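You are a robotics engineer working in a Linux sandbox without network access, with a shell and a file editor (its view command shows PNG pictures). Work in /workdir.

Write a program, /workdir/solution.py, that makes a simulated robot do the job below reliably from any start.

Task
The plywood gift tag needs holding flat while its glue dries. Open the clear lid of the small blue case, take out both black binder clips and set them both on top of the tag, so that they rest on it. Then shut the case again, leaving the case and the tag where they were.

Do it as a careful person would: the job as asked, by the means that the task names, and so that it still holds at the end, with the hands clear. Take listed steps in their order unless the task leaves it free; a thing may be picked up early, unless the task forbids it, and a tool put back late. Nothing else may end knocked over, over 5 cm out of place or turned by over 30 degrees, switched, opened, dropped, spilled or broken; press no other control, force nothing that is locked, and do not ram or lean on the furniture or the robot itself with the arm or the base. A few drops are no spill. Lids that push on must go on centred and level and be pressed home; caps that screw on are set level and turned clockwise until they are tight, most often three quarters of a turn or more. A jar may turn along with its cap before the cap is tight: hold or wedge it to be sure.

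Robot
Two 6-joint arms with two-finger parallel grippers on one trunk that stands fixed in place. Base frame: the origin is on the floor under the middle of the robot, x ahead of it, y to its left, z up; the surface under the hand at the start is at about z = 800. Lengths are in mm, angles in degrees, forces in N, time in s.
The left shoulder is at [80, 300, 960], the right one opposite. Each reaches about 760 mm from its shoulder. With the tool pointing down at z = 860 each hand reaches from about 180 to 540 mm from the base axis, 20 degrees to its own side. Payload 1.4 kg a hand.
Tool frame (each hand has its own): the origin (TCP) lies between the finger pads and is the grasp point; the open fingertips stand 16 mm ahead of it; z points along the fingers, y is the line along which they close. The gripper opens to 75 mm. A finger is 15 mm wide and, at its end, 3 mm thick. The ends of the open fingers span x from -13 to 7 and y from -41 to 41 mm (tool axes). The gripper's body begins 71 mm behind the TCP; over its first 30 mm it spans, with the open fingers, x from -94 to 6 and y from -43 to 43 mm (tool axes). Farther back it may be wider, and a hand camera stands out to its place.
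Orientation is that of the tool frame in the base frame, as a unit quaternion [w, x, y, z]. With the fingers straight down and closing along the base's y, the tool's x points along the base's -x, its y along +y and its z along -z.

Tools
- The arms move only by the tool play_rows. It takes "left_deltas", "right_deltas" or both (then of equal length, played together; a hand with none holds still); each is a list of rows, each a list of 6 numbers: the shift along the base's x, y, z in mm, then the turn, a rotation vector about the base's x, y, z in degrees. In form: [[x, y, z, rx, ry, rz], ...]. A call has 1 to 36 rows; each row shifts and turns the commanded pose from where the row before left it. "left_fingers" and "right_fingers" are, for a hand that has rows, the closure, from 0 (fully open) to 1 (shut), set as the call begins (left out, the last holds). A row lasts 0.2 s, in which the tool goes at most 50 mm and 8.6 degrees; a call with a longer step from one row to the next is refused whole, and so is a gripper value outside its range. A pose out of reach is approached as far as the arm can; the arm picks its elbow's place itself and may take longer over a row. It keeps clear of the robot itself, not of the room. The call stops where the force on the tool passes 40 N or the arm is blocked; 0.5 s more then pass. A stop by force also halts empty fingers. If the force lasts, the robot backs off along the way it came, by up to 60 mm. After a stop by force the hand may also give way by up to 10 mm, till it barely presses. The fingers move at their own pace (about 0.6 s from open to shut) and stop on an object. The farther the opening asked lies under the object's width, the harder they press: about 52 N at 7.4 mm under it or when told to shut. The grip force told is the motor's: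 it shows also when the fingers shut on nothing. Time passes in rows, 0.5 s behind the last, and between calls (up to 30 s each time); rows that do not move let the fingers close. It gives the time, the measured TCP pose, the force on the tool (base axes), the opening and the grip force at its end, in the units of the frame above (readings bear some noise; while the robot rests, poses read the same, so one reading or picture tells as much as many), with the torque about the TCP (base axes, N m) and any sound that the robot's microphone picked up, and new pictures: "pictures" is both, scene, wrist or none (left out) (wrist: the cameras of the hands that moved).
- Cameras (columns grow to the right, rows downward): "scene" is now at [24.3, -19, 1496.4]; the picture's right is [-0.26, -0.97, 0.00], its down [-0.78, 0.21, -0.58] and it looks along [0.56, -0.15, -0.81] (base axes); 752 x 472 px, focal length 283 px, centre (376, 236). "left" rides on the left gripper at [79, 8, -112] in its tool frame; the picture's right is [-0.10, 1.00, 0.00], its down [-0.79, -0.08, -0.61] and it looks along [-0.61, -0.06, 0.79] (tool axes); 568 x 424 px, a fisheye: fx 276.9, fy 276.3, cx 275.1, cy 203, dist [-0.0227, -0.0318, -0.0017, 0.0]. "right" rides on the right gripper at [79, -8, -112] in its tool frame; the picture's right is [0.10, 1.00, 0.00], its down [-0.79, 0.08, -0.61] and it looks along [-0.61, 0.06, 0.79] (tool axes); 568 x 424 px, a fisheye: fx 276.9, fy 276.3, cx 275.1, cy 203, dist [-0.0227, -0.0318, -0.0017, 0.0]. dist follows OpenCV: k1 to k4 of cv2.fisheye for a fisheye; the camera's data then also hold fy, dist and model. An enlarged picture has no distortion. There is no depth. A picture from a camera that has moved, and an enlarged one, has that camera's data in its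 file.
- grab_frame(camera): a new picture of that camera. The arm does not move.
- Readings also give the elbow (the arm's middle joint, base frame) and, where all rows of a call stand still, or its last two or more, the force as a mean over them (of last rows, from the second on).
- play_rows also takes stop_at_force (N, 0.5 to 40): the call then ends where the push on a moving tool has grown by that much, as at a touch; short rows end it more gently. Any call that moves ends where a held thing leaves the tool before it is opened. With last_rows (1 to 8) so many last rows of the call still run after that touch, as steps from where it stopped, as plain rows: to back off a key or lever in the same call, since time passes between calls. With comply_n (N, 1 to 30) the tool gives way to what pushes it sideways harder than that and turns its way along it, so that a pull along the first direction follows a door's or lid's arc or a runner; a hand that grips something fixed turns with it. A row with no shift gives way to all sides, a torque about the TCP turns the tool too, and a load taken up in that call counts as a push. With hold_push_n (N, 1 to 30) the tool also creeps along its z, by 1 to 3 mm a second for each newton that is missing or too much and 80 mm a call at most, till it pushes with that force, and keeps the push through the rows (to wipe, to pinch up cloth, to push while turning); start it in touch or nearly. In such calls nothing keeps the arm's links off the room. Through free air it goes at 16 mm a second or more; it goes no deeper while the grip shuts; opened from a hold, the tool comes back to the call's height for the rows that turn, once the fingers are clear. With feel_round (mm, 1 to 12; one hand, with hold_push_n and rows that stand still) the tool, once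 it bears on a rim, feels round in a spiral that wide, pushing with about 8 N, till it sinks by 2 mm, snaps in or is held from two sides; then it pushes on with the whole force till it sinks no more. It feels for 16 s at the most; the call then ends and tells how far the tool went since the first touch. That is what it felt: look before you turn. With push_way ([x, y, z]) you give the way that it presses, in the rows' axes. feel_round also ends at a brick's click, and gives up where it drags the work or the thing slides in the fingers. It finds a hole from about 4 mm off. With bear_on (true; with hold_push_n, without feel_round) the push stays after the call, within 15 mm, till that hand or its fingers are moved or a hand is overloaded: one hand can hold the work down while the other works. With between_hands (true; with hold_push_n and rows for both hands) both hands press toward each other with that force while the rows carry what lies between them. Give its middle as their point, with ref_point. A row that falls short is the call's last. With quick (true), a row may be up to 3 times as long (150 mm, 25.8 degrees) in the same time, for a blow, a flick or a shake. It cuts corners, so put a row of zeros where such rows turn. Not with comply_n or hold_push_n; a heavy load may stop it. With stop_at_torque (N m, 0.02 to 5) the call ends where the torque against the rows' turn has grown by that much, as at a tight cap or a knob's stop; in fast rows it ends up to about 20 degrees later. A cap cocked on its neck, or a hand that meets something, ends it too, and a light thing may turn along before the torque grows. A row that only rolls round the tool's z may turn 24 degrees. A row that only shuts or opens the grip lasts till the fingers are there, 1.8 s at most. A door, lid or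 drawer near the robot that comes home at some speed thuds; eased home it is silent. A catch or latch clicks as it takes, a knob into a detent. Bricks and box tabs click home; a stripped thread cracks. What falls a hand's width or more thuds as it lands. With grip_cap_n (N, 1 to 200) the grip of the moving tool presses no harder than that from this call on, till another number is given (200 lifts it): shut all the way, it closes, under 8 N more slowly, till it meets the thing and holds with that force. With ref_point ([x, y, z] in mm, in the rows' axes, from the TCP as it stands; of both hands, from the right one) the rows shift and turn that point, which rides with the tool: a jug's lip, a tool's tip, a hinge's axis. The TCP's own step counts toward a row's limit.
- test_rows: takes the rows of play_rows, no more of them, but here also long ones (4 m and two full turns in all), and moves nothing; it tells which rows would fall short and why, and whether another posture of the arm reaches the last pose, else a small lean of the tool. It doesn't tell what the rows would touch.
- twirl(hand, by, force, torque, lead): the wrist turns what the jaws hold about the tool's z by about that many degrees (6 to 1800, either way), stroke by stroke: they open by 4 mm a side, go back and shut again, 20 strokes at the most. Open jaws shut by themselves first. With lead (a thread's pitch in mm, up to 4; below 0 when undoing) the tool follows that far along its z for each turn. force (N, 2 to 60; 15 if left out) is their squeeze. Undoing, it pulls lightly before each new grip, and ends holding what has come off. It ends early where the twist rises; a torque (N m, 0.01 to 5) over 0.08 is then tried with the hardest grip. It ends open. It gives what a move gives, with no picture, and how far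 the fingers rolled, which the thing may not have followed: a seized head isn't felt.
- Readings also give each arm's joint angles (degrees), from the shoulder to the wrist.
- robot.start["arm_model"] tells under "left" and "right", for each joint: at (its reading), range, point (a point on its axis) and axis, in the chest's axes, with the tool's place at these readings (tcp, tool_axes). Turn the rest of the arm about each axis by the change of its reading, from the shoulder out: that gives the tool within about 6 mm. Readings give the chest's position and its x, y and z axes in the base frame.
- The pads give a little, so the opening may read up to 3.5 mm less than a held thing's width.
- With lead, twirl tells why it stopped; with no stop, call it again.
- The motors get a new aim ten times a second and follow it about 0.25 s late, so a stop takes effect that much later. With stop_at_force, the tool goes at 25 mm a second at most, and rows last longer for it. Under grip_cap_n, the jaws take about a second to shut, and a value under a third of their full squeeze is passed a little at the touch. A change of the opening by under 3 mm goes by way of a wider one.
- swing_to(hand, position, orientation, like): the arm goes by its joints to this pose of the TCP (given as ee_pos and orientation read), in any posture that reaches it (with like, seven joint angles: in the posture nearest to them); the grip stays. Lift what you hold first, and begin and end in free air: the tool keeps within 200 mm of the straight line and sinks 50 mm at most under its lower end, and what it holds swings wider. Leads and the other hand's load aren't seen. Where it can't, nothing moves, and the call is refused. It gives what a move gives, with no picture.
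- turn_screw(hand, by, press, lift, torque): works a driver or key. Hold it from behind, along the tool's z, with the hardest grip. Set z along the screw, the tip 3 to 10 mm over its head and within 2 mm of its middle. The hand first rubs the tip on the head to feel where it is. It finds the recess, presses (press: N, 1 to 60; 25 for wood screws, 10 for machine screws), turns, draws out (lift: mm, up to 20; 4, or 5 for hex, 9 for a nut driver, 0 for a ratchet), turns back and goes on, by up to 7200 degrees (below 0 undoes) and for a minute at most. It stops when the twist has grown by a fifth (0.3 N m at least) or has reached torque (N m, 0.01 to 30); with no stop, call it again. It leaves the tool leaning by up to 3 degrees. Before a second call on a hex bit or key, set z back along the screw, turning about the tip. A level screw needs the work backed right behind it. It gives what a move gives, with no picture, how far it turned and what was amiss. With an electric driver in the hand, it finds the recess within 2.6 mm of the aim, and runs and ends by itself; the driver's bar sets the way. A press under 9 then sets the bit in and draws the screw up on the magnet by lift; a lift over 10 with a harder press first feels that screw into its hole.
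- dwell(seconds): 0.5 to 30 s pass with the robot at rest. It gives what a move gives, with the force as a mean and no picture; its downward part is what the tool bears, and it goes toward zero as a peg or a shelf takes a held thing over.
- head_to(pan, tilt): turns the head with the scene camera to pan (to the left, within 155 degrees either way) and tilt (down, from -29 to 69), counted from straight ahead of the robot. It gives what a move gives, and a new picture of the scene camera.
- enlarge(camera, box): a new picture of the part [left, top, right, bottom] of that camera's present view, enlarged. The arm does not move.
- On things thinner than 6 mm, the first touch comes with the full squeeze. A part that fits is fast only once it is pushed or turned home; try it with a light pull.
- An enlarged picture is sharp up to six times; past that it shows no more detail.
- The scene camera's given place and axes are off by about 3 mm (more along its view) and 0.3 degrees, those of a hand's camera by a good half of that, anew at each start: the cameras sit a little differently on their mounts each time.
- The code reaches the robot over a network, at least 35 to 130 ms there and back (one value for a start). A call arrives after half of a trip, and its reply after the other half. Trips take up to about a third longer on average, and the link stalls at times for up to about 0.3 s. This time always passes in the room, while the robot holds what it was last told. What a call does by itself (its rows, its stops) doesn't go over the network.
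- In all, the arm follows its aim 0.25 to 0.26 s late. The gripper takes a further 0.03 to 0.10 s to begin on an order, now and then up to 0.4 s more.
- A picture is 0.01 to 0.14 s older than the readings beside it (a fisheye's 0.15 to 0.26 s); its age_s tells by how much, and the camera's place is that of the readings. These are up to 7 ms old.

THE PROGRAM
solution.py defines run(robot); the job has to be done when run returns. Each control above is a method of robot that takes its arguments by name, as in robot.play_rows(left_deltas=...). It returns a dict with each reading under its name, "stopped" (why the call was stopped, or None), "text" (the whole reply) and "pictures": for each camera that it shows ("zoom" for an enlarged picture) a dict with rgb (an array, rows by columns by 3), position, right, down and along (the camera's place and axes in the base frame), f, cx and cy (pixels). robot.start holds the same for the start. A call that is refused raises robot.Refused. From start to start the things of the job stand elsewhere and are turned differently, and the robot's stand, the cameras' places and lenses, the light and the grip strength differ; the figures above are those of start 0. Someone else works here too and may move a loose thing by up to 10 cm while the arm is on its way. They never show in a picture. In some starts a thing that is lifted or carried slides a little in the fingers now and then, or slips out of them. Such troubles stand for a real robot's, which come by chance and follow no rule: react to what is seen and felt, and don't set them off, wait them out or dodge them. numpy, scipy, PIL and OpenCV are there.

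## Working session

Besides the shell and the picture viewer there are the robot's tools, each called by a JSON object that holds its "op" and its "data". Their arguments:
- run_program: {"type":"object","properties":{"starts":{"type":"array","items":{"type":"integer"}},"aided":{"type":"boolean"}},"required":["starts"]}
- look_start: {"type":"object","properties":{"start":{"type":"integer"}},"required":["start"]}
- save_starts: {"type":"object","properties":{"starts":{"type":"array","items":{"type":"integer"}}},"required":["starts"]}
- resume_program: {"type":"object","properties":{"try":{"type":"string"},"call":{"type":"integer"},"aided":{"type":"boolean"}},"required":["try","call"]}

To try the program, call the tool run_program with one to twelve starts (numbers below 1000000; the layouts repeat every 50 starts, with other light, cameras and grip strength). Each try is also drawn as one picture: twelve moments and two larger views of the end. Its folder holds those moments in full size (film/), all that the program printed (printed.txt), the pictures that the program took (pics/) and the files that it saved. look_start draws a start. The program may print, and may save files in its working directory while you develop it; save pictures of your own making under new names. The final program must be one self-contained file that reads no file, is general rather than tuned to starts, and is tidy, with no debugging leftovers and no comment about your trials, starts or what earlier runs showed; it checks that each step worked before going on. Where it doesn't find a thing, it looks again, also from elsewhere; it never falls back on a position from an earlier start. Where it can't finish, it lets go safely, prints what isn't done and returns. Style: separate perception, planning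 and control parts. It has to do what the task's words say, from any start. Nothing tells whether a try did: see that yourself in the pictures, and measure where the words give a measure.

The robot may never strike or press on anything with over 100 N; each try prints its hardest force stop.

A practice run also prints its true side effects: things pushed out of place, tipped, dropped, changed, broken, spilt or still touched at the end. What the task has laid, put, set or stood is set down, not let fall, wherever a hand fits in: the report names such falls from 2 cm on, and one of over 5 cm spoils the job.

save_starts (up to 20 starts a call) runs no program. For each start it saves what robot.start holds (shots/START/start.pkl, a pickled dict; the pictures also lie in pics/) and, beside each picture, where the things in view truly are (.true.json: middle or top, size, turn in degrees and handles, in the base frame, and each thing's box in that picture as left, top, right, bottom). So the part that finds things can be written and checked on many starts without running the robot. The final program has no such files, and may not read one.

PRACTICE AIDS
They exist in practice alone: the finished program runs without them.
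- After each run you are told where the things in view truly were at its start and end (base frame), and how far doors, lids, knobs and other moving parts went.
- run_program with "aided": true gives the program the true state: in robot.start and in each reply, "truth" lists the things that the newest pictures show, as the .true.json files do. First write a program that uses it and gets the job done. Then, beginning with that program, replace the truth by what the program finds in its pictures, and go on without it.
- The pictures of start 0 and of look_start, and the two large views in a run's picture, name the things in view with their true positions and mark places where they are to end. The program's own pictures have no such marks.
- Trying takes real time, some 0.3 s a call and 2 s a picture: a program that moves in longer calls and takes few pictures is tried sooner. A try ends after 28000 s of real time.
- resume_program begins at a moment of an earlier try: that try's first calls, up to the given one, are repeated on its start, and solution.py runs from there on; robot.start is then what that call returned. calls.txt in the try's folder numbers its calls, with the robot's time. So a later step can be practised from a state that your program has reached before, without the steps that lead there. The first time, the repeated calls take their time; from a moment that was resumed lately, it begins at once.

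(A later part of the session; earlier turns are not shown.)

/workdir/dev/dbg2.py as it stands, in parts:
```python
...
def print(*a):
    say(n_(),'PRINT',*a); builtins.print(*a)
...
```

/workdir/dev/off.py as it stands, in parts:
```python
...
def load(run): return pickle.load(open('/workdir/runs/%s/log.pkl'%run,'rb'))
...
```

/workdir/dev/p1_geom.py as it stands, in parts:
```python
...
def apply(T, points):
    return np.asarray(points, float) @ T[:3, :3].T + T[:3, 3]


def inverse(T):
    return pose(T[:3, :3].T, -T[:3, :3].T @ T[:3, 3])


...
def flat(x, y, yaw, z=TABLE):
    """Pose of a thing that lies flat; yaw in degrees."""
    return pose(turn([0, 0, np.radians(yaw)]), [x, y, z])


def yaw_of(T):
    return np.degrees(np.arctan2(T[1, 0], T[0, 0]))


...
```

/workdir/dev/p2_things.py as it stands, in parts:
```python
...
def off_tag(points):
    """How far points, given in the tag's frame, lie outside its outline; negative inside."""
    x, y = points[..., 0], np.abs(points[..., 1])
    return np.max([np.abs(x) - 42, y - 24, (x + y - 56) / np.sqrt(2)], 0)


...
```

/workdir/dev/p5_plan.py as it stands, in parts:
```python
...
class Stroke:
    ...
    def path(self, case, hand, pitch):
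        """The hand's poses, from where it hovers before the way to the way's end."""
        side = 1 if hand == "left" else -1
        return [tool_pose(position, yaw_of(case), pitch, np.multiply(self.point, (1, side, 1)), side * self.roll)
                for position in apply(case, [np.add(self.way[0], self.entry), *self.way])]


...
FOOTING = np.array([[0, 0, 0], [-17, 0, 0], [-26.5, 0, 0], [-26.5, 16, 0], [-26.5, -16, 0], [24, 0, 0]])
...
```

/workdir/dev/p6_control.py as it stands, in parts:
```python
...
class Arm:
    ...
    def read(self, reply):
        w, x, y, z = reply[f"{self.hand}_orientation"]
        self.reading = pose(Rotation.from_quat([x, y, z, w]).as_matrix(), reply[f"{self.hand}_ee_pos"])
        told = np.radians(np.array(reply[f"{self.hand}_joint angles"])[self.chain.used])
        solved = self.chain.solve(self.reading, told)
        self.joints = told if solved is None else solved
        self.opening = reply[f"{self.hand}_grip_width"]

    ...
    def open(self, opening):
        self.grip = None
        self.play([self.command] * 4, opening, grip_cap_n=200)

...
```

{"op": "run_program", "data": {"starts": [0,1,4,5,6,7,10,11], "aided": true}}

```text
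start 0: the program ran to its end; ended at 228 s after 101 calls; force stops 0; side effects: none; picture: runs/029_start0/film.png
truly, at the start (base frame, mm): clip case lid middle [434.0, 100.0, 831.0], turned to -0.0 degrees (shut 0.0, open 120.0); binder clip middle [435.0, 125.0, 811.0], turned -85.0 degrees; plywood gift tag middle [443.0, -176.0, 801.0], turned -169.0 degrees; binder clip middle [435.0, 75.0, 811.0], turned -85.0 degrees; clip case middle [435.0, 100.0, 815.0], turned -90.0 degrees; grey ink pad lid middle [579.0, -472.0, 820.0], turned 2.0 degrees; grey ink pad middle [579.0, -472.0, 814.0], turned 2.0 degrees; embosser crank middle [657.0, 325.0, 870.0], turned to 0.0 degrees (shut 0.0, open 360.0); stamps drawer middle [498.0, 365.0, 618.0], slid to 0.0 (shut 0.0, open 340.0); masking tape strip middle [692.0, -324.0, 813.0], turned -90.0 degrees; card panel middle [717.0, -216.0, 810.0], its own corners [[646.0, -163.0, 810.0], [648.0, -272.0, 810.0], [789.0, -269.0, 810.0], [787.0, -160.0, 810.0]], 100% lying open; scrap paper sheet middle [748.0, -238.0, 809.0], its own corners [[639.0, -156.0, 809.0], [640.0, -321.0, 809.0], [857.0, -320.0, 809.0], [856.0, -154.0, 809.0]], 100% lying open; stamping press middle [748.0, -240.0, 812.0], turned -90.0 degrees; background stamp middle [720.0, -463.0, 817.0], turned -89.0 degrees; glass craft mat middle [758.0, -294.0, 802.0], turned -90.0 degrees; stamping press lid middle [749.0, -446.0, 812.0], turned to 181.0 degrees (shut 0.0, open 181.0)
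truly, at the end (base frame, mm): clip case lid middle [437.0, 101.0, 831.0], turned to -0.0 degrees (shut 0.0, open 120.0); binder clip middle [420.0, -188.0, 811.0], turned -159.0 degrees; plywood gift tag middle [443.0, -176.0, 801.0], turned -169.0 degrees; binder clip middle [466.0, -175.0, 811.0], turned -169.0 degrees; grey ink pad lid middle [579.0, -472.0, 820.0], turned 2.0 degrees; grey ink pad middle [579.0, -472.0, 814.0], turned 2.0 degrees; embosser crank middle [657.0, 325.0, 870.0], turned to 0.0 degrees (shut 0.0, open 360.0); clip case middle [439.0, 101.0, 815.0], turned -89.0 degrees; stamps drawer middle [498.0, 365.0, 618.0], slid to 0.0 (shut 0.0, open 340.0); masking tape strip middle [692.0, -324.0, 813.0], turned -90.0 degrees; background stamp middle [720.0, -463.0, 817.0], turned -89.0 degrees; card panel middle [717.0, -216.0, 810.0], its own corners [[646.0, -163.0, 810.0], [648.0, -272.0, 810.0], [789.0, -269.0, 810.0], [787.0, -160.0, 810.0]], 100% lying open; stamping press lid middle [749.0, -446.0, 812.0], turned to 181.0 degrees (shut 0.0, open 181.0); inks drawer middle [498.0, 365.0, 514.0], slid to 0.0 (shut 0.0, open 340.0); foam pad middle [749.0, -455.0, 807.0], its own corners [[636.0, -377.0, 807.0], [644.0, -543.0, 806.0], [862.0, -532.0, 807.0], [854.0, -367.0, 807.0]], 100% lying open; glass craft mat middle [758.0, -294.0, 802.0], turned -90.0 degrees
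truly, parts that move: clip case lid turns from 0 (shut) to 120 (open) degrees: -0 at the start, -0 to 104.5 on the way, -0 at the end; embosser crank turns from 0 (shut) to 360 (open) degrees: 0 at the start, 0 to 0 on the way, 0 at the end; stamps drawer slides from 0 (shut) to 340 (open) mm: 0 at the start, 0 to 0 on the way, 0 at the end; stamping press lid turns from 0 (shut) to 181 (open) degrees: 181 at the start, 181 to 181 on the way, 181 at the end; inks drawer slides from 0 (shut) to 340 (open) mm: 0 at the start, 0 to 0 on the way, 0 at the end; embossing folder leaf turns from 0 (shut) to 112 (open) degrees: -0 at the start, -0 to -0 on the way, -0 at the end; embosser platform slides from 0 (shut) to 252 (open) mm: 0 at the start, 0 to 0 on the way, 0 at the end
Looking again, as test drop
Done: both clips rest on the tag and the case is shut.

start 1: the program ran to its end; ended at 264 s after 117 calls; force stops 0; side effects: none; picture: runs/029_start1/film.png
truly, at the start (base frame, mm): clip case lid middle [534.0, 100.0, 831.0], turned to -0.0 degrees (shut 0.0, open 120.0); binder clip middle [535.0, 125.0, 811.0], turned -85.0 degrees; plywood gift tag middle [460.0, -156.0, 801.0], turned -79.0 degrees; binder clip middle [535.0, 75.0, 811.0], turned -85.0 degrees; clip case middle [535.0, 100.0, 815.0], turned -90.0 degrees; grey ink pad lid middle [679.0, -472.0, 820.0], turned 2.0 degrees; grey ink pad middle [679.0, -472.0, 814.0], turned 2.0 degrees; stamps drawer middle [598.0, 365.0, 618.0], slid to 0.0 (shut 0.0, open 340.0); embosser crank middle [757.0, 325.0, 870.0], turned to 0.0 degrees (shut 0.0, open 360.0); masking tape strip middle [792.0, -324.0, 813.0], turned -90.0 degrees; inks drawer middle [598.0, 365.0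, 514.0], slid to 0.0 (shut 0.0, open 340.0); card panel middle [817.0, -216.0, 810.0], its own corners [[746.0, -163.0, 810.0], [748.0, -272.0, 810.0], [889.0, -269.0, 810.0], [887.0, -160.0, 810.0]], 100% lying open
truly, at the end (base frame, mm): clip case lid middle [540.0, 105.0, 831.0], turned to -0.0 degrees (shut 0.0, open 120.0); binder clip middle [466.0, -174.0, 811.0], turned -38.0 degrees; plywood gift tag middle [460.0, -156.0, 801.0], turned -79.0 degrees; binder clip middle [463.0, -134.0, 811.0], turned -80.0 degrees; clip case middle [541.0, 105.0, 815.0], turned -91.0 degrees; grey ink pad lid middle [679.0, -472.0, 820.0], turned 2.0 degrees; grey ink pad middle [679.0, -472.0, 814.0], turned 2.0 degrees; stamps drawer middle [598.0, 365.0, 618.0], slid to 0.0 (shut 0.0, open 340.0); embosser crank middle [757.0, 325.0, 870.0], turned to 0.0 degrees (shut 0.0, open 360.0); masking tape strip middle [792.0, -324.0, 813.0], turned -90.0 degrees
truly, parts that move: clip case lid turns from 0 (shut) to 120 (open) degrees: -0 at the start, -0 to 105.9 on the way, -0 at the end; stamps drawer slides from 0 (shut) to 340 (open) mm: 0 at the start, 0 to 0 on the way, 0 at the end; embosser crank turns from 0 (shut) to 360 (open) degrees: 0 at the start, 0 to 0 on the way, 0 at the end; inks drawer slides from 0 (shut) to 340 (open) mm: 0 at the start, 0 to 0 on the way, 0 at the end; embossing folder leaf turns from 0 (shut) to 112 (open) degrees: -0 at the start, -0 to -0 on the way, -0 at the end; embosser platform slides from 0 (shut) to 252 (open) mm: 0 at the start, 0 to 0 on the way, 0 at the end
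Looking again, as test drop
Done: both clips rest on the tag and the case is shut.

start 4: the program ran to its end; ended at 298 s after 135 calls; force stops 0; side effects: none; picture: runs/029_start4/film.png
truly, at the start (base frame, mm): clip case lid middle [534.0, 150.0, 831.0], turned to -0.0 degrees (shut 0.0, open 120.0); binder clip middle [535.0, 175.0, 811.0], turned -85.0 degrees; plywood gift tag middle [531.0, -106.0, 801.0], turned 86.0 degrees; binder clip middle [535.0, 125.0, 811.0], turned -85.0 degrees; clip case middle [535.0, 150.0, 815.0], turned -90.0 degrees; grey ink pad lid middle [679.0, -422.0, 820.0], turned 2.0 degrees; grey ink pad middle [679.0, -422.0, 814.0], turned 2.0 degrees; stamps drawer middle [598.0, 415.0, 618.0], slid to 0.0 (shut 0.0, open 340.0); embosser crank middle [757.0, 375.0, 870.0], turned to 0.0 degrees (shut 0.0, open 360.0); masking tape strip middle [792.0, -274.0, 813.0], turned -90.0 degrees; inks drawer middle [598.0, 415.0, 514.0], slid to 0.0 (shut 0.0, open 340.0); background stamp middle [820.0, -413.0, 817.0], turned -89.0 degrees
truly, at the end (base frame, mm): clip case lid middle [552.0, 166.0, 831.0], turned to -0.0 degrees (shut 0.0, open 120.0); binder clip middle [536.0, -90.0, 811.0], turned -137.0 degrees; plywood gift tag middle [531.0, -106.0, 801.0], turned 86.0 degrees; binder clip middle [537.0, -128.0, 811.0], turned -92.0 degrees; clip case middle [553.0, 166.0, 815.0], turned -87.0 degrees; grey ink pad lid middle [679.0, -422.0, 820.0], turned 2.0 degrees; grey ink pad middle [679.0, -422.0, 814.0], turned 2.0 degrees; stamps drawer middle [598.0, 415.0, 618.0], slid to 0.0 (shut 0.0, open 340.0); embosser crank middle [757.0, 375.0, 870.0], turned to 0.0 degrees (shut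 0.0, open 360.0)
truly, parts that move: clip case lid turns from 0 (shut) to 120 (open) degrees: -0 at the start, -0 to 107.9 on the way, -0 at the end; stamps drawer slides from 0 (shut) to 340 (open) mm: 0 at the start, 0 to 0 on the way, 0 at the end; embosser crank turns from 0 (shut) to 360 (open) degrees: 0 at the start, 0 to 0 on the way, 0 at the end; inks drawer slides from 0 (shut) to 340 (open) mm: 0 at the start, 0 to 0 on the way, 0 at the end; embossing folder leaf turns from 0 (shut) to 112 (open) degrees: -0 at the start, -0 to -0 on the way, -0 at the end; embosser platform slides from 0 (shut) to 252 (open) mm: 0 at the start, 0 to 0 on the way, 0 at the end
Looking again, as test drop
Looking again, as the right hand met something on its way down
Done: both clips rest on the tag and the case is shut.

start 5: the program ran to its end; ended at 304 s after 131 calls; force stops 0; side effects: none; picture: runs/029_start5/film.png
truly, at the start (base frame, mm): clip case lid middle [534.0, 50.0, 831.0], turned to -0.0 degrees (shut 0.0, open 120.0); binder clip middle [535.0, 75.0, 811.0], turned -85.0 degrees; plywood gift tag middle [472.0, -72.0, 801.0], turned -166.0 degrees; binder clip middle [535.0, 25.0, 811.0], turned -85.0 degrees; clip case middle [535.0, 50.0, 815.0], turned -90.0 degrees; stamps drawer middle [598.0, 315.0, 618.0], slid to 0.0 (shut 0.0, open 340.0); embosser crank middle [757.0, 275.0, 870.0], turned to 0.0 degrees (shut 0.0, open 360.0); grey ink pad lid middle [679.0, -522.0, 820.0], turned 2.0 degrees; grey ink pad middle [679.0, -522.0, 814.0], turned 2.0 degrees; masking tape strip middle [792.0, -374.0, 813.0], turned -90.0 degrees; inks drawer middle [598.0, 315.0, 514.0], slid to 0.0 (shut 0.0, open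 340.0); card panel middle [817.0, -266.0, 810.0], its own corners [[746.0, -213.0, 810.0], [748.0, -322.0, 810.0], [889.0, -319.0, 810.0], [887.0, -210.0, 810.0]], 100% lying open
truly, at the end (base frame, mm): clip case lid middle [538.0, 63.0, 831.0], turned to -0.0 degrees (shut 0.0, open 120.0); binder clip middle [445.0, -82.0, 811.0], turned -166.0 degrees; plywood gift tag middle [471.0, -71.0, 801.0], turned -166.0 degrees; binder clip middle [492.0, -69.0, 811.0], turned -166.0 degrees; grey ink pad lid middle [679.0, -522.0, 820.0], turned 2.0 degrees; grey ink pad middle [679.0, -522.0, 814.0], turned 2.0 degrees; stamps drawer middle [598.0, 315.0, 618.0], slid to 0.0 (shut 0.0, open 340.0); clip case middle [540.0, 63.0, 815.0], turned -91.0 degrees; embosser crank middle [757.0, 275.0, 870.0], turned to 0.0 degrees (shut 0.0, open 360.0); masking tape strip middle [792.0, -374.0, 813.0], turned -90.0 degrees
truly, parts that move: clip case lid turns from 0 (shut) to 120 (open) degrees: -0 at the start, -0 to 109.7 on the way, -0 at the end; stamps drawer slides from 0 (shut) to 340 (open) mm: 0 at the start, 0 to 0 on the way, 0 at the end; embosser crank turns from 0 (shut) to 360 (open) degrees: 0 at the start, 0 to 0 on the way, 0 at the end; inks drawer slides from 0 (shut) to 340 (open) mm: 0 at the start, 0 to 0 on the way, 0 at the end; embossing folder leaf turns from 0 (shut) to 112 (open) degrees: -0 at the start, -0 to -0 on the way, -0 at the end; embosser platform slides from 0 (shut) to 252 (open) mm: 0 at the start, 0 to 0 on the way, 0 at the end
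Looking again, as test drop
Looking again, as the left hand met something on its way down
Looking again, as the left hand met something on its way down
Done: both clips rest on the tag and the case is shut.

start 6: the program ran to its end; ended at 245 s after 108 calls; force stops 0; side effects: none; picture: runs/029_start6/film.png
truly, at the start (base frame, mm): clip case lid middle [534.0, 100.0, 831.0], turned to -0.0 degrees (shut 0.0, open 120.0); binder clip middle [535.0, 125.0, 811.0], turned -85.0 degrees; plywood gift tag middle [416.0, -90.0, 801.0], turned 132.0 degrees; binder clip middle [535.0, 75.0, 811.0], turned -85.0 degrees; clip case middle [535.0, 100.0, 815.0], turned -90.0 degrees; grey ink pad lid middle [679.0, -472.0, 820.0], turned 2.0 degrees; grey ink pad middle [679.0, -472.0, 814.0], turned 2.0 degrees; stamps drawer middle [598.0, 365.0, 618.0], slid to 0.0 (shut 0.0, open 340.0); embosser crank middle [757.0, 325.0, 870.0], turned to 0.0 degrees (shut 0.0, open 360.0); masking tape strip middle [792.0, -324.0, 813.0], turned -90.0 degrees; inks drawer middle [598.0, 365.0, 514.0], slid to 0.0 (shut 0.0, open 340.0); card panel middle [817.0, -216.0, 810.0], its own corners [[746.0, -163.0, 810.0], [748.0, -272.0, 810.0], [889.0, -269.0, 810.0], [887.0, -160.0, 810.0]], 100% lying open
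truly, at the end (base frame, mm): clip case lid middle [539.0, 104.0, 831.0], turned to -0.0 degrees (shut 0.0, open 120.0); binder clip middle [401.0, -79.0, 811.0], turned 166.0 degrees; plywood gift tag middle [416.0, -90.0, 801.0], turned 132.0 degrees; binder clip middle [440.0, -100.0, 810.0], turned -48.0 degrees; grey ink pad lid middle [679.0, -472.0, 820.0], turned 2.0 degrees; clip case middle [540.0, 104.0, 815.0], turned -89.0 degrees; grey ink pad middle [679.0, -472.0, 814.0], turned 2.0 degrees; stamps drawer middle [598.0, 365.0, 618.0], slid to 0.0 (shut 0.0, open 340.0); embosser crank middle [757.0, 325.0, 870.0], turned to 0.0 degrees (shut 0.0, open 360.0); masking tape strip middle [792.0, -324.0, 813.0], turned -90.0 degrees; inks drawer middle [598.0, 365.0, 514.0], slid to 0.0 (shut 0.0, open 340.0)
truly, parts that move: clip case lid turns from 0 (shut) to 120 (open) degrees: -0 at the start, -0 to 104.7 on the way, -0 at the end; stamps drawer slides from 0 (shut) to 340 (open) mm: 0 at the start, 0 to 0 on the way, 0 at the end; embosser crank turns from 0 (shut) to 360 (open) degrees: 0 at the start, 0 to 0 on the way, 0 at the end; inks drawer slides from 0 (shut) to 340 (open) mm: 0 at the start, 0 to 0 on the way, 0 at the end; embossing folder leaf turns from 0 (shut) to 112 (open) degrees: -0 at the start, -0 to -0 on the way, -0 at the end; embosser platform slides from 0 (shut) to 252 (open) mm: 0 at the start, 0 to 0 on the way, 0 at the end
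Looking again, as test drop
Looking again, as the clip is not where it was
Done: both clips rest on the tag and the case is shut.

start 7: the program ran to its end; ended at 258 s after 114 calls; force stops 0; side effects: none; picture: runs/029_start7/film.png
truly, at the start (base frame, mm): clip case lid middle [484.0, 50.0, 831.0], turned to -0.0 degrees (shut 0.0, open 120.0); binder clip middle [485.0, 75.0, 811.0], turned -85.0 degrees; plywood gift tag middle [511.0, -111.0, 801.0], turned -37.0 degrees; binder clip middle [485.0, 25.0, 811.0], turned -85.0 degrees; clip case middle [485.0, 50.0, 815.0], turned -90.0 degrees; stamps drawer middle [548.0, 315.0, 618.0], slid to 0.0 (shut 0.0, open 340.0); embosser crank middle [707.0, 275.0, 870.0], turned to 0.0 degrees (shut 0.0, open 360.0); grey ink pad lid middle [629.0, -522.0, 820.0], turned 2.0 degrees; grey ink pad middle [629.0, -522.0, 814.0], turned 2.0 degrees; masking tape strip middle [742.0, -374.0, 813.0], turned -90.0 degrees; card panel middle [767.0, -266.0, 810.0], its own corners [[696.0, -213.0, 810.0], [698.0, -322.0, 810.0], [839.0, -319.0, 810.0], [837.0, -210.0, 810.0]], 100% lying open; inks drawer middle [548.0, 315.0, 514.0], slid to 0.0 (shut 0.0, open 340.0); stamping press middle [798.0, -290.0, 812.0], turned -90.0 degrees; scrap paper sheet middle [798.0, -288.0, 809.0], its own corners [[689.0, -206.0, 809.0], [690.0, -371.0, 809.0], [907.0, -370.0, 809.0], [906.0, -204.0, 809.0]], 100% lying open; lilac ink pad middle [759.0, -104.0, 814.0], turned -105.0 degrees; glass craft mat middle [808.0, -344.0, 802.0], turned -90.0 degrees
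truly, at the end (base frame, mm): clip case lid middle [489.0, 51.0, 831.0], turned to -0.0 degrees (shut 0.0, open 120.0); binder clip middle [535.0, -122.0, 811.0], turned -37.0 degrees; plywood gift tag middle [511.0, -111.0, 801.0], turned -37.0 degrees; binder clip middle [497.0, -93.0, 811.0], turned -36.0 degrees; grey ink pad lid middle [629.0, -522.0, 820.0], turned 2.0 degrees; grey ink pad middle [629.0, -522.0, 814.0], turned 2.0 degrees; stamps drawer middle [548.0, 315.0, 618.0], slid to 0.0 (shut 0.0, open 340.0); clip case middle [490.0, 51.0, 815.0], turned -88.0 degrees; embosser crank middle [707.0, 275.0, 870.0], turned to 0.0 degrees (shut 0.0, open 360.0); masking tape strip middle [742.0, -374.0, 813.0], turned -90.0 degrees; card panel middle [767.0, -266.0, 810.0], its own corners [[696.0, -213.0, 810.0], [698.0, -322.0, 810.0], [839.0, -319.0, 810.0], [837.0, -210.0, 810.0]], 100% lying open; inks drawer middle [548.0, 315.0, 514.0], slid to 0.0 (shut 0.0, open 340.0); background stamp middle [770.0, -513.0, 817.0], turned -89.0 degrees
truly, parts that move: clip case lid turns from 0 (shut) to 120 (open) degrees: -0 at the start, -0 to 106.6 on the way, -0 at the end; stamps drawer slides from 0 (shut) to 340 (open) mm: 0 at the start, 0 to 0 on the way, 0 at the end; embosser crank turns from 0 (shut) to 360 (open) degrees: 0 at the start, 0 to 0 on the way, 0 at the end; inks drawer slides from 0 (shut) to 340 (open) mm: 0 at the start, 0 to 0 on the way, 0 at the end; embossing folder leaf turns from 0 (shut) to 112 (open) degrees: -0 at the start, -0 to -0 on the way, -0 at the end; embosser platform slides from 0 (shut) to 252 (open) mm: 0 at the start, 0 to 0 on the way, 0 at the end
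Looking again, as test drop
Done: both clips rest on the tag and the case is shut.

start 10: the program ran to its end; ended at 384 s after 62 calls; force stops 0; side effects: clip tipped; picture: runs/029_start10/film.png
truly, at the start (base frame, mm): clip case lid middle [534.0, 50.0, 831.0], turned to -0.0 degrees (shut 0.0, open 120.0); binder clip middle [535.0, 75.0, 811.0], turned -85.0 degrees; plywood gift tag middle [582.0, -125.0, 801.0], turned 55.0 degrees; binder clip middle [535.0, 25.0, 811.0], turned -85.0 degrees; clip case middle [535.0, 50.0, 815.0], turned -90.0 degrees; stamps drawer middle [598.0, 315.0, 618.0], slid to 0.0 (shut 0.0, open 340.0); embosser crank middle [757.0, 275.0, 870.0], turned to 0.0 degrees (shut 0.0, open 360.0); grey ink pad lid middle [679.0, -522.0, 820.0], turned 2.0 degrees; grey ink pad middle [679.0, -522.0, 814.0], turned 2.0 degrees; masking tape strip middle [792.0, -374.0, 813.0], turned -90.0 degrees; inks drawer middle [598.0, 315.0, 514.0], slid to 0.0 (shut 0.0, open 340.0); card panel middle [817.0, -266.0, 810.0], its own corners [[746.0, -213.0, 810.0], [748.0, -322.0, 810.0], [889.0, -319.0, 810.0], [887.0, -210.0, 810.0]], 100% lying open
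truly, at the end (base frame, mm): clip case lid middle [596.0, 50.0, 877.0], turned to 104.9 degrees (shut 0.0, open 120.0); binder clip middle [536.0, 75.0, 811.0], turned -84.0 degrees; plywood gift tag middle [582.0, -125.0, 801.0], turned 55.0 degrees; binder clip middle [570.0, -25.0, 802.0], turned 101.0 degrees; grey ink pad lid middle [679.0, -522.0, 820.0], turned 2.0 degrees; grey ink pad middle [679.0, -522.0, 814.0], turned 2.0 degrees; stamps drawer middle [598.0, 315.0, 618.0], slid to 0.0 (shut 0.0, open 340.0); clip case middle [537.0, 50.0, 815.0], turned -90.0 degrees; embosser crank middle [757.0, 275.0, 870.0], turned to 0.0 degrees (shut 0.0, open 360.0); masking tape strip middle [792.0, -374.0, 813.0], turned -90.0 degrees
truly, parts that move: clip case lid turns from 0 (shut) to 120 (open) degrees: -0 at the start, -0 to 104.9 on the way, 104.9 at the end; stamps drawer slides from 0 (shut) to 340 (open) mm: 0 at the start, 0 to 0 on the way, 0 at the end; embosser crank turns from 0 (shut) to 360 (open) degrees: 0 at the start, 0 to 0 on the way, 0 at the end; inks drawer slides from 0 (shut) to 340 (open) mm: 0 at the start, 0 to 0 on the way, 0 at the end; embossing folder leaf turns from 0 (shut) to 112 (open) degrees: -0 at the start, -0 to -0 on the way, -0 at the end; embosser platform slides from 0 (shut) to 252 (open) mm: 0 at the start, 0 to 0 on the way, 0 at the end
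Looking again, as test drop
Looking again, as no hand can bring a clip from where it lies to the tag
Looking again, as no hand can bring a clip from where it lies to the tag
Looking again, as no hand can bring a clip from where it lies to the tag
Looking again, as no hand can bring a clip from where it lies to the tag
Looking again, as no hand can bring a clip from where it lies to the tag
Looking again, as no hand can bring a clip from where it lies to the tag
Looking again, as no hand can bring a clip from where it lies to the tag
Looking again, as no hand can bring a clip from where it lies to the tag
Looking again, as no hand can bring a clip from where it lies to the tag
Not done, as no hand can bring a clip from where it lies to the tag. Last seen: 2 of the two clips not on the tag, the case open.

start 11: the program ran to its end; ended at 281 s after 116 calls; force stops 0; side effects: none; picture: runs/029_start11/film.png
truly, at the start (base frame, mm): clip case lid middle [434.0, 100.0, 831.0], turned to -0.0 degrees (shut 0.0, open 120.0); binder clip middle [435.0, 125.0, 811.0], turned -85.0 degrees; plywood gift tag middle [444.0, -195.0, 801.0], turned -134.0 degrees; binder clip middle [435.0, 75.0, 811.0], turned -85.0 degrees; clip case middle [435.0, 100.0, 815.0], turned -90.0 degrees; grey ink pad lid middle [579.0, -472.0, 820.0], turned 2.0 degrees; grey ink pad middle [579.0, -472.0, 814.0], turned 2.0 degrees; embosser crank middle [657.0, 325.0, 870.0], turned to 0.0 degrees (shut 0.0, open 360.0); stamps drawer middle [498.0, 365.0, 618.0], slid to 0.0 (shut 0.0, open 340.0); masking tape strip middle [692.0, -324.0, 813.0], turned -90.0 degrees; card panel middle [717.0, -216.0, 810.0], its own corners [[646.0, -163.0, 810.0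], [648.0, -272.0, 810.0], [789.0, -269.0, 810.0], [787.0, -160.0, 810.0]], 100% lying open; scrap paper sheet middle [748.0, -238.0, 809.0], its own corners [[639.0, -156.0, 809.0], [640.0, -321.0, 809.0], [857.0, -320.0, 809.0], [856.0, -154.0, 809.0]], 100% lying open; stamping press middle [748.0, -240.0, 812.0], turned -90.0 degrees; background stamp middle [720.0, -463.0, 817.0], turned -89.0 degrees; glass craft mat middle [758.0, -294.0, 802.0], turned -90.0 degrees; stamping press lid middle [749.0, -446.0, 812.0], turned to 181.0 degrees (shut 0.0, open 181.0)
truly, at the end (base frame, mm): clip case lid middle [436.0, 101.0, 831.0], turned to -0.0 degrees (shut 0.0, open 120.0); binder clip middle [429.0, -205.0, 811.0], turned 13.0 degrees; plywood gift tag middle [444.0, -195.0, 801.0], turned -134.0 degrees; binder clip middle [464.0, -183.0, 811.0], turned -135.0 degrees; grey ink pad lid middle [579.0, -472.0, 820.0], turned 2.0 degrees; grey ink pad middle [579.0, -472.0, 814.0], turned 2.0 degrees; embosser crank middle [657.0, 325.0, 870.0], turned to 0.0 degrees (shut 0.0, open 360.0); clip case middle [438.0, 101.0, 815.0], turned -89.0 degrees; stamps drawer middle [498.0, 365.0, 618.0], slid to 0.0 (shut 0.0, open 340.0); masking tape strip middle [692.0, -324.0, 813.0], turned -90.0 degrees; background stamp middle [720.0, -463.0, 817.0], turned -89.0 degrees; card panel middle [717.0, -216.0, 810.0], its own corners [[646.0, -163.0, 810.0], [648.0, -272.0, 810.0], [789.0, -269.0, 810.0], [787.0, -160.0, 810.0]], 100% lying open; stamping press lid middle [749.0, -446.0, 812.0], turned to 181.0 degrees (shut 0.0, open 181.0); inks drawer middle [498.0, 365.0, 514.0], slid to 0.0 (shut 0.0, open 340.0); foam pad middle [749.0, -455.0, 807.0],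 its own corners [[636.0, -377.0, 807.0], [644.0, -543.0, 806.0], [862.0, -532.0, 807.0], [854.0, -367.0, 807.0]], 100% lying open; glass craft mat middle [758.0, -294.0, 802.0], turned -90.0 degrees
truly, parts that move: clip case lid turns from 0 (shut) to 120 (open) degrees: -0 at the start, -0 to 105.1 on the way, -0 at the end; embosser crank turns from 0 (shut) to 360 (open) degrees: 0 at the start, 0 to 0 on the way, 0 at the end; stamps drawer slides from 0 (shut) to 340 (open) mm: 0 at the start, 0 to 0 on the way, 0 at the end; stamping press lid turns from 0 (shut) to 181 (open) degrees: 181 at the start, 181 to 181 on the way, 181 at the end; inks drawer slides from 0 (shut) to 340 (open) mm: 0 at the start, 0 to 0 on the way, 0 at the end; embossing folder leaf turns from 0 (shut) to 112 (open) degrees: -0 at the start, -0 to -0 on the way, -0 at the end; embosser platform slides from 0 (shut) to 252 (open) mm: 0 at the start, 0 to 0 on the way, 0 at the end
Looking again, as test drop
Looking again, as the clip is not where it was
Done: both clips rest on the tag and the case is shut.
```

```bash
cd /workdir; python3 dev/sm.py 029 | cut -c1-520 | sed 's/Looking again, as//g' ; for d in runs/029_*; do echo $d; grep -A12 "DROP" $d/say.txt | grep -E "DROP|TRUTH|examine" | cut -c1-220; done
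```

```text
029_start0 l60:0>105 [R20/0 r2.9 y-78 s6.9] <#34 t67  test drop> [R20/0 r11.3 y-78 s6.9] [L30/0 r3.7 y-68 s7.4] l25:0>72 l30:0>0 <#101 t228 Done: both clips rest on the tag and the case is shut.>
    min: loc 128.00 0.40 case 0.63 clip 0.48 tag 0.65 | scene tag 0.82 clip2 - clip3max 0.00 | settle max 1.5
029_start1 l60:0>105 [L25/0 r2.2 y-20 relay] <#38 t74  test drop> [R30/0 r-0.4 y11 s6.9] [L25/0 r4.9 y0 relay] [R20/0 r40.4 y51 s6.7] l50:0>72 l35:0>0 <#113 heard: thud> <#117 t264 Done: both clips rest on the tag and the case is shut.>
    min: loc 48.00 0.35 case 0.61 clip 0.57 tag 0.73 | scene tag 0.81 clip2 - clip3max 0.00 | settle max 1.9
029_start10 l60:0>105 [R30/0 r1.3 y4 s6.0] <#39 t81  test drop> <#44 t92  no hand can bring a clip from where it lies to the tag> <#46 t92  no hand can bring a clip from where it lies to the tag> <#48 t92  no hand can bring a clip from where it lies to the tag> <#50 t92  no hand can bring a clip from where it lies to the tag> <#52 t92  no hand can bring a clip from where it lies to the tag> <#54 t92 Looking again, 
    min: loc 129.00 0.41 case 0.65 clip 0.47 tag - | scene tag 0.86 clip2 - clip3max 0.00 | settle max 1.3
029_start11 l60:0>105 [R20/0 r3.0 y-43 s6.9] <#37 t75  test drop> [R20/0 r-1.1 y-43 s6.9] <#44 t95  the clip is not where it was> [R20/0 r45.9 y-43 s6.9] [L20/0 r8.0 y0 relay] [R20/0 r43.0 y106 s7.4] l25:0>72 l30:0>0 <#116 t280 Done: both clips rest on the tag and the case is shut.>
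    min: loc 135.00 0.46 case 0.60 clip 0.07 tag 0.72 | scene tag 0.83 clip2 - clip3max 0.00 | settle max 1.5
029_start4 l60:0>105 [L20/0 r3.2 y0 relay] <#34 t68  test drop> [R40/0 r-0.6 y-4 s6.9] <#49 t99  the right hand met something on its way down> [R40/0 r5.0 y-4 s6.9] sag4.8(0.75) [L20/0 r6.7 y0 relay] [L35/0 r36.9 y-44 s6.7] sag12.6(0.66) l45:0>72 l30:0>0 <#131 heard: thud> <#135 t298 Done: both clips rest on the tag and the case is shut.>
    min: loc 55.00 0.41 case 0.60 clip 0.61 tag 0.75 | scene tag 0.68 clip2 - clip3max 0.00 | settle max 29.8
029_start5 l60:0>105 [L25/0 r1.9 y-56 s5.6] <#35 t74  test drop> [L30/0 r-1.0 y-76 s6.9] <#49 t105  the left hand met something on its way down> [L30/0 r-0.9 y-76 s6.9] <#63 t137  the left hand met something on its way down> [L30/0 r-1.1 y-76 s6.9] [L20/0 r7.6 y-76 s7.0] l55:0>72 l35:0>0 <#126 heard: thud> <#131 t304 Done: both clips rest on the tag and the case is shut.>
    min: loc 35.00 0.38 case 0.58 clip 0.53 tag 0.62 | scene tag 0.75 clip2 - clip3max 0.00 | settle max 13.0
029_start6 l60:0>105 [L25/0 r2.0 y-28 s5.4] <#34 t67  test drop> [R25/0 r-0.8 y42 s6.9] <#41 t86  the clip is not where it was> [R20/0 r76.1 y42 s6.9] [L20/0 r7.7 y-107 s7.4] l50:0>72 l35:0>0 <#108 t245 Done: both clips rest on the tag and the case is shut.>
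    min: loc 50.00 0.40 case 0.62 clip 0.07 tag 0.69 | scene tag 0.76 clip2 - clip3max 0.00 | settle max 1.3
029_start7 l60:0>105 [R20/0 r3.1 y53 s6.9] <#34 t67  test drop> [R35/0 r-0.7 y53 s6.9] [L20/0 r4.9 y0 relay] [R20/0 r29.8 y53 s7.0] l45:0>72 l30:0>0 <#114 t258 Done: both clips rest on the tag and the case is shut.>
    min: loc 70.00 0.44 case 0.62 clip 0.53 tag 0.64 | scene tag 0.82 clip2 - clip3max 0.00 | settle max 1.8
runs/029_start0
DROP at 55 59.06 [417.1  10.5 863.9]
   TRUTH {'name': 'binder clip', 'centre': [435.0, 125.0, 811.0], 'yaw': -84.0, 'tilt': 0, 'foot_top_z': [802.0, 819.0]}
   TRUTH {'name': 'binder clip', 'centre': [456.0, -7.0, 808.0], 'yaw': -105.0, 'tilt': 0, 'foot_top_z': [800.0, 817.0]}
   TRUTH {'name': 'clip case', 'centre': [435.0, 100.0, 815.0], 'yaw': -90.0, 'tilt': 0, 'foot_top_z': [800.0, 830.0]}
#38 t78 examine 0.8s case [437.   98.5 800.    0.2] lid 106.8 tag [ 445.7 -178.7  800.    11.1] clips ['[458.6  -9.1 800.  -15.3]', '[438.  122.9 802.    5.8]']
runs/029_start1
DROP at 55 63.16 [493.9  16.3 864.6]
   TRUTH {'name': 'binder clip', 'centre': [536.0, 124.0, 811.0], 'yaw': -84.0, 'tilt': 0, 'foot_top_z': [802.0, 819.0]}
   TRUTH {'name': 'binder clip', 'centre': [518.0, 9.0, 808.0], 'yaw': -99.0, 'tilt': 0, 'foot_top_z': [800.0, 817.0]}
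   TRUTH {'name': 'clip case', 'centre': [536.0, 99.0, 815.0], 'yaw': -90.0, 'tilt': 0, 'foot_top_z': [800.0, 830.0]}
#42 t85 examine 1.0s case [534.2 104.  800.    0.6] lid 107.8 tag [ 458.3 -152.2  800.   101.3] clips ['[517.4  12.8 800.   -8.4]', '[535.1 128.7 802.    7.1]']
runs/029_start10
DROP at 32 40.57 [517.2 -22.3 863.7]
   TRUTH {'name': 'binder clip', 'centre': [536.0, 75.0, 811.0], 'yaw': -84.0, 'tilt': 0, 'foot_top_z': [802.0, 819.0]}
   TRUTH {'name': 'binder clip', 'centre': [570.0, -25.0, 802.0], 'yaw': 101.0, 'tilt': 166, 'foot_top_z': [787.0, 817.0]}
   TRUTH {'name': 'clip case', 'centre': [537.0, 50.0, 815.0], 'yaw': -90.0, 'tilt': 0, 'foot_top_z': [800.0, 830.0]}
#43 t92 examine 2.4s case [536.7  47.4 800.    0.4] lid 106.5 tag [ 581.3 -127.4  800.  -125.4] clips ['[571.4 -27.3 800.   10.9]', '[537.8  72.4 802.    5.6]']
runs/029_start11
DROP at 42 51.09 [411.3  19.8 864.7]
   TRUTH {'name': 'binder clip', 'centre': [435.0, 125.0, 811.0], 'yaw': -84.0, 'tilt': 0, 'foot_top_z': [802.0, 819.0]}
   TRUTH {'name': 'binder clip', 'centre': [431.0, 20.0, 808.0], 'yaw': -95.0, 'tilt': 0, 'foot_top_z': [800.0, 817.0]}
   TRUTH {'name': 'clip case', 'centre': [435.0, 100.0, 815.0], 'yaw': -90.0, 'tilt': 0, 'foot_top_z': [800.0, 830.0]}
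#41 t86 examine 1.0s case [434.2 100.4 800.   -0.1] lid 107.5 tag [ 443.5 -196.2  800.    46.2] clips ['[431.8  19.3 800.   -4.8]', '[435.3 124.7 802.    6.2]']
runs/029_start4
DROP at 42 52.18 [521.4  71.7 865.3]
   TRUTH {'name': 'binder clip', 'centre': [536.0, 175.0, 811.0], 'yaw': -85.0, 'tilt': 0, 'foot_top_z': [802.0, 819.0]}
   TRUTH {'name': 'binder clip', 'centre': [548.0, 71.0, 808.0], 'yaw': -87.0, 'tilt': 0, 'foot_top_z': [800.0, 817.0]}
   TRUTH {'name': 'clip case', 'centre': [536.0, 150.0, 815.0], 'yaw': -90.0, 'tilt': 0, 'foot_top_z': [800.0, 830.0]}
#38 t77 examine 0.9s case [538.9 151.7 800.    0. ] lid 108.0 tag [ 534.1 -105.   800.   -94. ] clips ['[551.7  72.3 800.    2.4]', '[540.  176.7 802.    5.2]']
runs/029_start5
DROP at 55 60.27 [489.7 -31.2 865.2]
   TRUTH {'name': 'binder clip', 'centre': [535.0, 75.0, 811.0], 'yaw': -84.0, 'tilt': 0, 'foot_top_z': [802.0, 819.0]}
   TRUTH {'name': 'binder clip', 'centre': [512.0, -41.0, 809.0], 'yaw': -136.0, 'tilt': 2, 'foot_top_z': [800.0, 818.0]}
   TRUTH {'name': 'clip case', 'centre': [536.0, 50.0, 815.0], 'yaw': -90.0, 'tilt': 0, 'foot_top_z': [800.0, 830.0]}
#39 t85 examine 0.9s case [535.  50. 800.   0.] lid 110.2 tag [470.3 -72.3 800.   14. ] clips ['[511.6 -42.  800.  -46.3]', '[536.2  75.6 802.    7.4]']
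runs/029_start6
DROP at 55 66.46 [483.5  16.2 865.2]
   TRUTH {'name': 'binder clip', 'centre': [535.0, 125.0, 811.0], 'yaw': -84.0, 'tilt': 0, 'foot_top_z': [802.0, 819.0]}
   TRUTH {'name': 'binder clip', 'centre': [524.0, 12.0, 808.0], 'yaw': -94.0, 'tilt': 0, 'foot_top_z': [800.0, 817.0]}
   TRUTH {'name': 'clip case', 'centre': [535.0, 100.0, 815.0], 'yaw': -90.0, 'tilt': 0, 'foot_top_z': [800.0, 830.0]}
#38 t77 examine 1.0s case [532.4 101.8 800.   -0.2] lid 107.2 tag [411.9 -87.6 800.  -48. ] clips ['[520.7  12.9 800.   -5.1]', '[533.5 126.5 802.    6. ]']
runs/029_start7
DROP at 22 28.32 [470.5  -3.8 863.5]
   TRUTH {'name': 'binder clip', 'centre': [482.0, 76.0, 811.0], 'yaw': -90.0, 'tilt': 0, 'foot_top_z': [802.0, 819.0]}
   TRUTH {'name': 'binder clip', 'centre': [508.0, 41.0, 811.0], 'yaw': -14.0, 'tilt': 0, 'foot_top_z': [802.0, 819.0]}
   TRUTH {'name': 'clip case', 'centre': [486.0, 50.0, 815.0], 'yaw': -90.0, 'tilt': 0, 'foot_top_z': [800.0, 830.0]}
#38 t78 examine 0.7s case [487.2  52.2 800.   -0.1] lid 107.5 tag [ 511.6 -109.2  800.   143. ] clips ['[484.4  77.5 802.    0.2]', '[509.5  44.2 802.   75.5]']
```

```bash
cd /workdir/dev; cat > t57.py <<'E'
# final placements: truth against plan
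exec(open('off.py').read())
import os,re
for d in sorted(sum([glob.glob('../runs/%s_*'%a) for a in sys.argv[1:]],[])):
    run=os.path.basename(d); log=load(run)
    tr=[r['truth'] for n,k,r in log if r.get('truth') and sum(t['name']=='binder clip' for t in r['truth'])==2 and any('tag' in t['name'] and 'plywood' in t['name'] for t in r['truth'])][-1]
    tg=[t for t in tr if 'plywood' in t['name']][0]; 
    sc=[k['scene'] for kind,i,k in pickle.load(open(d+'/notes.pkl','rb')) if kind=='examine' and k['scene']][-1]
    y=tg['yaw']; y+=180*(abs((y-yaw_of(sc['tag'])+180)%360-180)>90)
    tag=flat(*tg['centre'][:2],y); out=[]
    for t in tr:
        if t['name']=='binder clip':
            c=flat(*t['centre'][:2],t['yaw']+90)@flat(0,0,0,0); o=off_tag(apply(inverse(tag),apply(c,FOOTING)))
            out.append('mid %5.1f spine %5.1f corner %5.1f tip %5.1f tilt %d z %d r %2.0f'%(o[0],o[2],max(o[3:5]),o[5],t['tilt'],t['centre'][2],np.linalg.norm(c[:2,3]-tag[:2,3])))
    print(run[:11].ljust(11),' | '.join(out))
E
python3 t57.py 023 024 025 029
```

```text
023_start15 mid -21.2 spine  -5.9 corner   6.0 tip  -3.3 tilt 0 z 811 r 19 | mid -16.9 spine  -4.6 corner   1.6 tip   7.1 tilt 1 z 811 r 24
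023_start16 mid -19.9 spine  -1.5 corner   7.2 tip  -2.8 tilt 0 z 811 r 22 | mid -17.3 spine  -4.2 corner   2.3 tip   6.7 tilt 1 z 811 r 25
023_start17 mid -17.9 spine   0.1 corner   0.6 tip   2.4 tilt 1 z 811 r 24 | mid -19.1 spine  -2.4 corner   1.7 tip   4.9 tilt 1 z 811 r 21
023_start18 mid -21.9 spine  -5.1 corner   5.4 tip  -6.2 tilt 0 z 811 r 17 | mid -15.1 spine  -6.4 corner  -0.1 tip   8.9 tilt 2 z 811 r 24
023_start19 mid 162.2 spine 168.2 corner 183.8 tip 156.8 tilt 0 z 811 r 186 | mid  -7.5 spine -13.6 corner   1.4 tip  15.0 tilt 2 z 812 r 34
023_start20 mid -17.2 spine -22.2 corner  -7.1 tip   1.6 tilt 0 z 811 r 22 | mid -19.1 spine  -0.3 corner   4.5 tip   2.8 tilt 1 z 811 r 23
023_start21 mid -18.9 spine  -7.9 corner   1.4 tip  -0.8 tilt 0 z 811 r 14 | mid -10.2 spine -17.2 corner  -7.1 tip   8.5 tilt 2 z 811 r 34
023_start22 mid -20.1 spine  -1.2 corner   7.3 tip  -3.5 tilt 0 z 811 r 22 | mid -12.4 spine  -3.8 corner   2.9 tip   6.6 tilt 1 z 811 r 30
023_start23 mid -17.7 spine  -4.2 corner   1.9 tip   5.8 tilt 1 z 811 r 22 | mid -13.7 spine  -7.0 corner  -1.8 tip   6.7 tilt 1 z 811 r 29
023_start9  mid -15.0 spine  -4.1 corner   3.9 tip  -3.0 tilt 0 z 811 r 17 | mid -16.0 spine  -5.9 corner  -3.1 tip   7.6 tilt 1 z 811 r 27
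024_start19 mid -12.8 spine  -7.6 corner   2.7 tip   2.6 tilt 0 z 811 r 18 | mid -14.4 spine -13.3 corner  -1.1 tip   4.0 tilt 1 z 811 r 28
024_start24 mid -20.4 spine  -5.6 corner   3.6 tip  -0.5 tilt 0 z 811 r 18 | mid -14.7 spine  -4.4 corner   1.4 tip   5.2 tilt 1 z 811 r 28
024_start25 mid -21.7 spine  -4.7 corner   5.8 tip  -5.9 tilt 0 z 811 r 17 | mid -18.4 spine  -2.2 corner   3.8 tip   4.7 tilt 1 z 811 r 24
024_start27 mid -19.5 spine  -2.6 corner   0.8 tip   4.0 tilt 1 z 811 r 20 | mid -19.0 spine  -1.7 corner   3.6 tip   4.2 tilt 1 z 811 r 23
024_start30 mid -16.9 spine  -7.7 corner  -0.2 tip   4.3 tilt 0 z 811 r 16 | mid -16.0 spine  -5.5 corner   0.6 tip   8.0 tilt 2 z 811 r 24
024_start33 mid -21.7 spine  -4.3 corner   5.6 tip  -1.8 tilt 0 z 811 r 20 | mid -16.0 spine  -5.5 corner   0.6 tip   8.0 tilt 2 z 811 r 24
025_start13 mid -16.6 spine -21.7 corner  -6.0 tip   3.9 tilt 1 z 811 r 24 | mid -15.3 spine  -6.2 corner  -0.1 tip   8.7 tilt 2 z 811 r 24
025_start2  mid -15.6 spine -20.2 corner  -4.5 tip   1.0 tilt 0 z 811 r 21 | mid -18.0 spine  -3.4 corner   3.0 tip   5.9 tilt 1 z 811 r 25
025_start26 mid -21.1 spine  -7.2 corner   4.4 tip  -3.2 tilt 0 z 811 r 17 | mid -20.2 spine   0.5 corner   4.5 tip   2.0 tilt 0 z 811 r 22
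025_start28 mid -20.1 spine  -7.6 corner   4.3 tip  -1.7 tilt 0 z 811 r 17 | mid -19.2 spine   1.4 corner   5.9 tip   1.1 tilt 0 z 811 r 23
025_start29 mid -16.2 spine  -1.4 corner  -0.2 tip   3.9 tilt 1 z 811 r 26 | mid -19.6 spine  -1.9 corner   2.7 tip   4.4 tilt 1 z 811 r 23
025_start3  mid -19.5 spine  -5.2 corner   3.3 tip  -1.4 tilt 0 z 811 r 16 | mid -14.4 spine -10.7 corner   1.6 tip   3.9 tilt 0 z 811 r 28
025_start31 mid -19.2 spine  -8.8 corner   2.9 tip  -1.1 tilt 0 z 811 r 16 | mid -17.8 spine  -0.9 corner   5.1 tip   3.4 tilt 1 z 811 r 24
025_start32 mid -15.3 spine  -7.2 corner   0.8 tip  -3.3 tilt 0 z 811 r 15 | mid -14.0 spine  -4.8 corner   1.5 tip   6.1 tilt 1 z 811 r 28
025_start34 mid -19.0 spine   0.7 corner   5.1 tip  -0.1 tilt 0 z 811 r 23 | mid -18.8 spine  -1.7 corner   4.0 tip   4.2 tilt 1 z 811 r 24
025_start8  mid -18.3 spine  -5.6 corner   4.0 tip  -3.9 tilt 0 z 811 r 16 | mid -12.6 spine -12.6 corner   2.6 tip  10.2 tilt 2 z 811 r 30
029_start0  mid -16.6 spine  -5.3 corner   3.2 tip   7.0 tilt 1 z 811 r 26 | mid -19.2 spine  -0.9 corner   4.1 tip   3.4 tilt 1 z 811 r 23
029_start1  mid -21.5 spine  -5.8 corner   6.3 tip  -3.4 tilt 0 z 811 r 19 | mid -16.9 spine  -4.6 corner   0.4 tip   7.1 tilt 1 z 811 r 22
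029_start10 mid 128.4 spine 148.4 corner 158.9 tip 111.2 tilt 0 z 811 r 205 | mid  43.2 spine  52.1 corner  63.2 tip  59.9 tilt 166 z 802 r 101
029_start11 mid -20.2 spine  -5.6 corner   3.5 tip  -0.0 tilt 0 z 811 r 18 | mid -17.9 spine  -3.6 corner   2.2 tip   6.0 tilt 1 z 811 r 23
029_start4  mid -20.1 spine  -7.6 corner   4.1 tip  -2.6 tilt 0 z 811 r 17 | mid -16.5 spine  -5.0 corner   0.6 tip   7.5 tilt 1 z 811 r 23
029_start5  mid -14.1 spine  -1.9 corner   1.9 tip   4.4 tilt 1 z 811 r 28 | mid -20.9 spine  -0.6 corner   3.0 tip   3.1 tilt 1 z 811 r 21
029_start6  mid -20.2 spine  -5.8 corner   4.3 tip  -0.3 tilt 0 z 811 r 19 | mid -12.9 spine  -8.6 corner  -0.8 tip  11.1 tilt 2 z 810 r 26
029_start7  mid -16.2 spine  -3.2 corner  -0.2 tip   5.7 tilt 1 z 811 r 26 | mid -18.0 spine  -3.5 corner   1.7 tip   5.9 tilt 1 z 811 r 23
```

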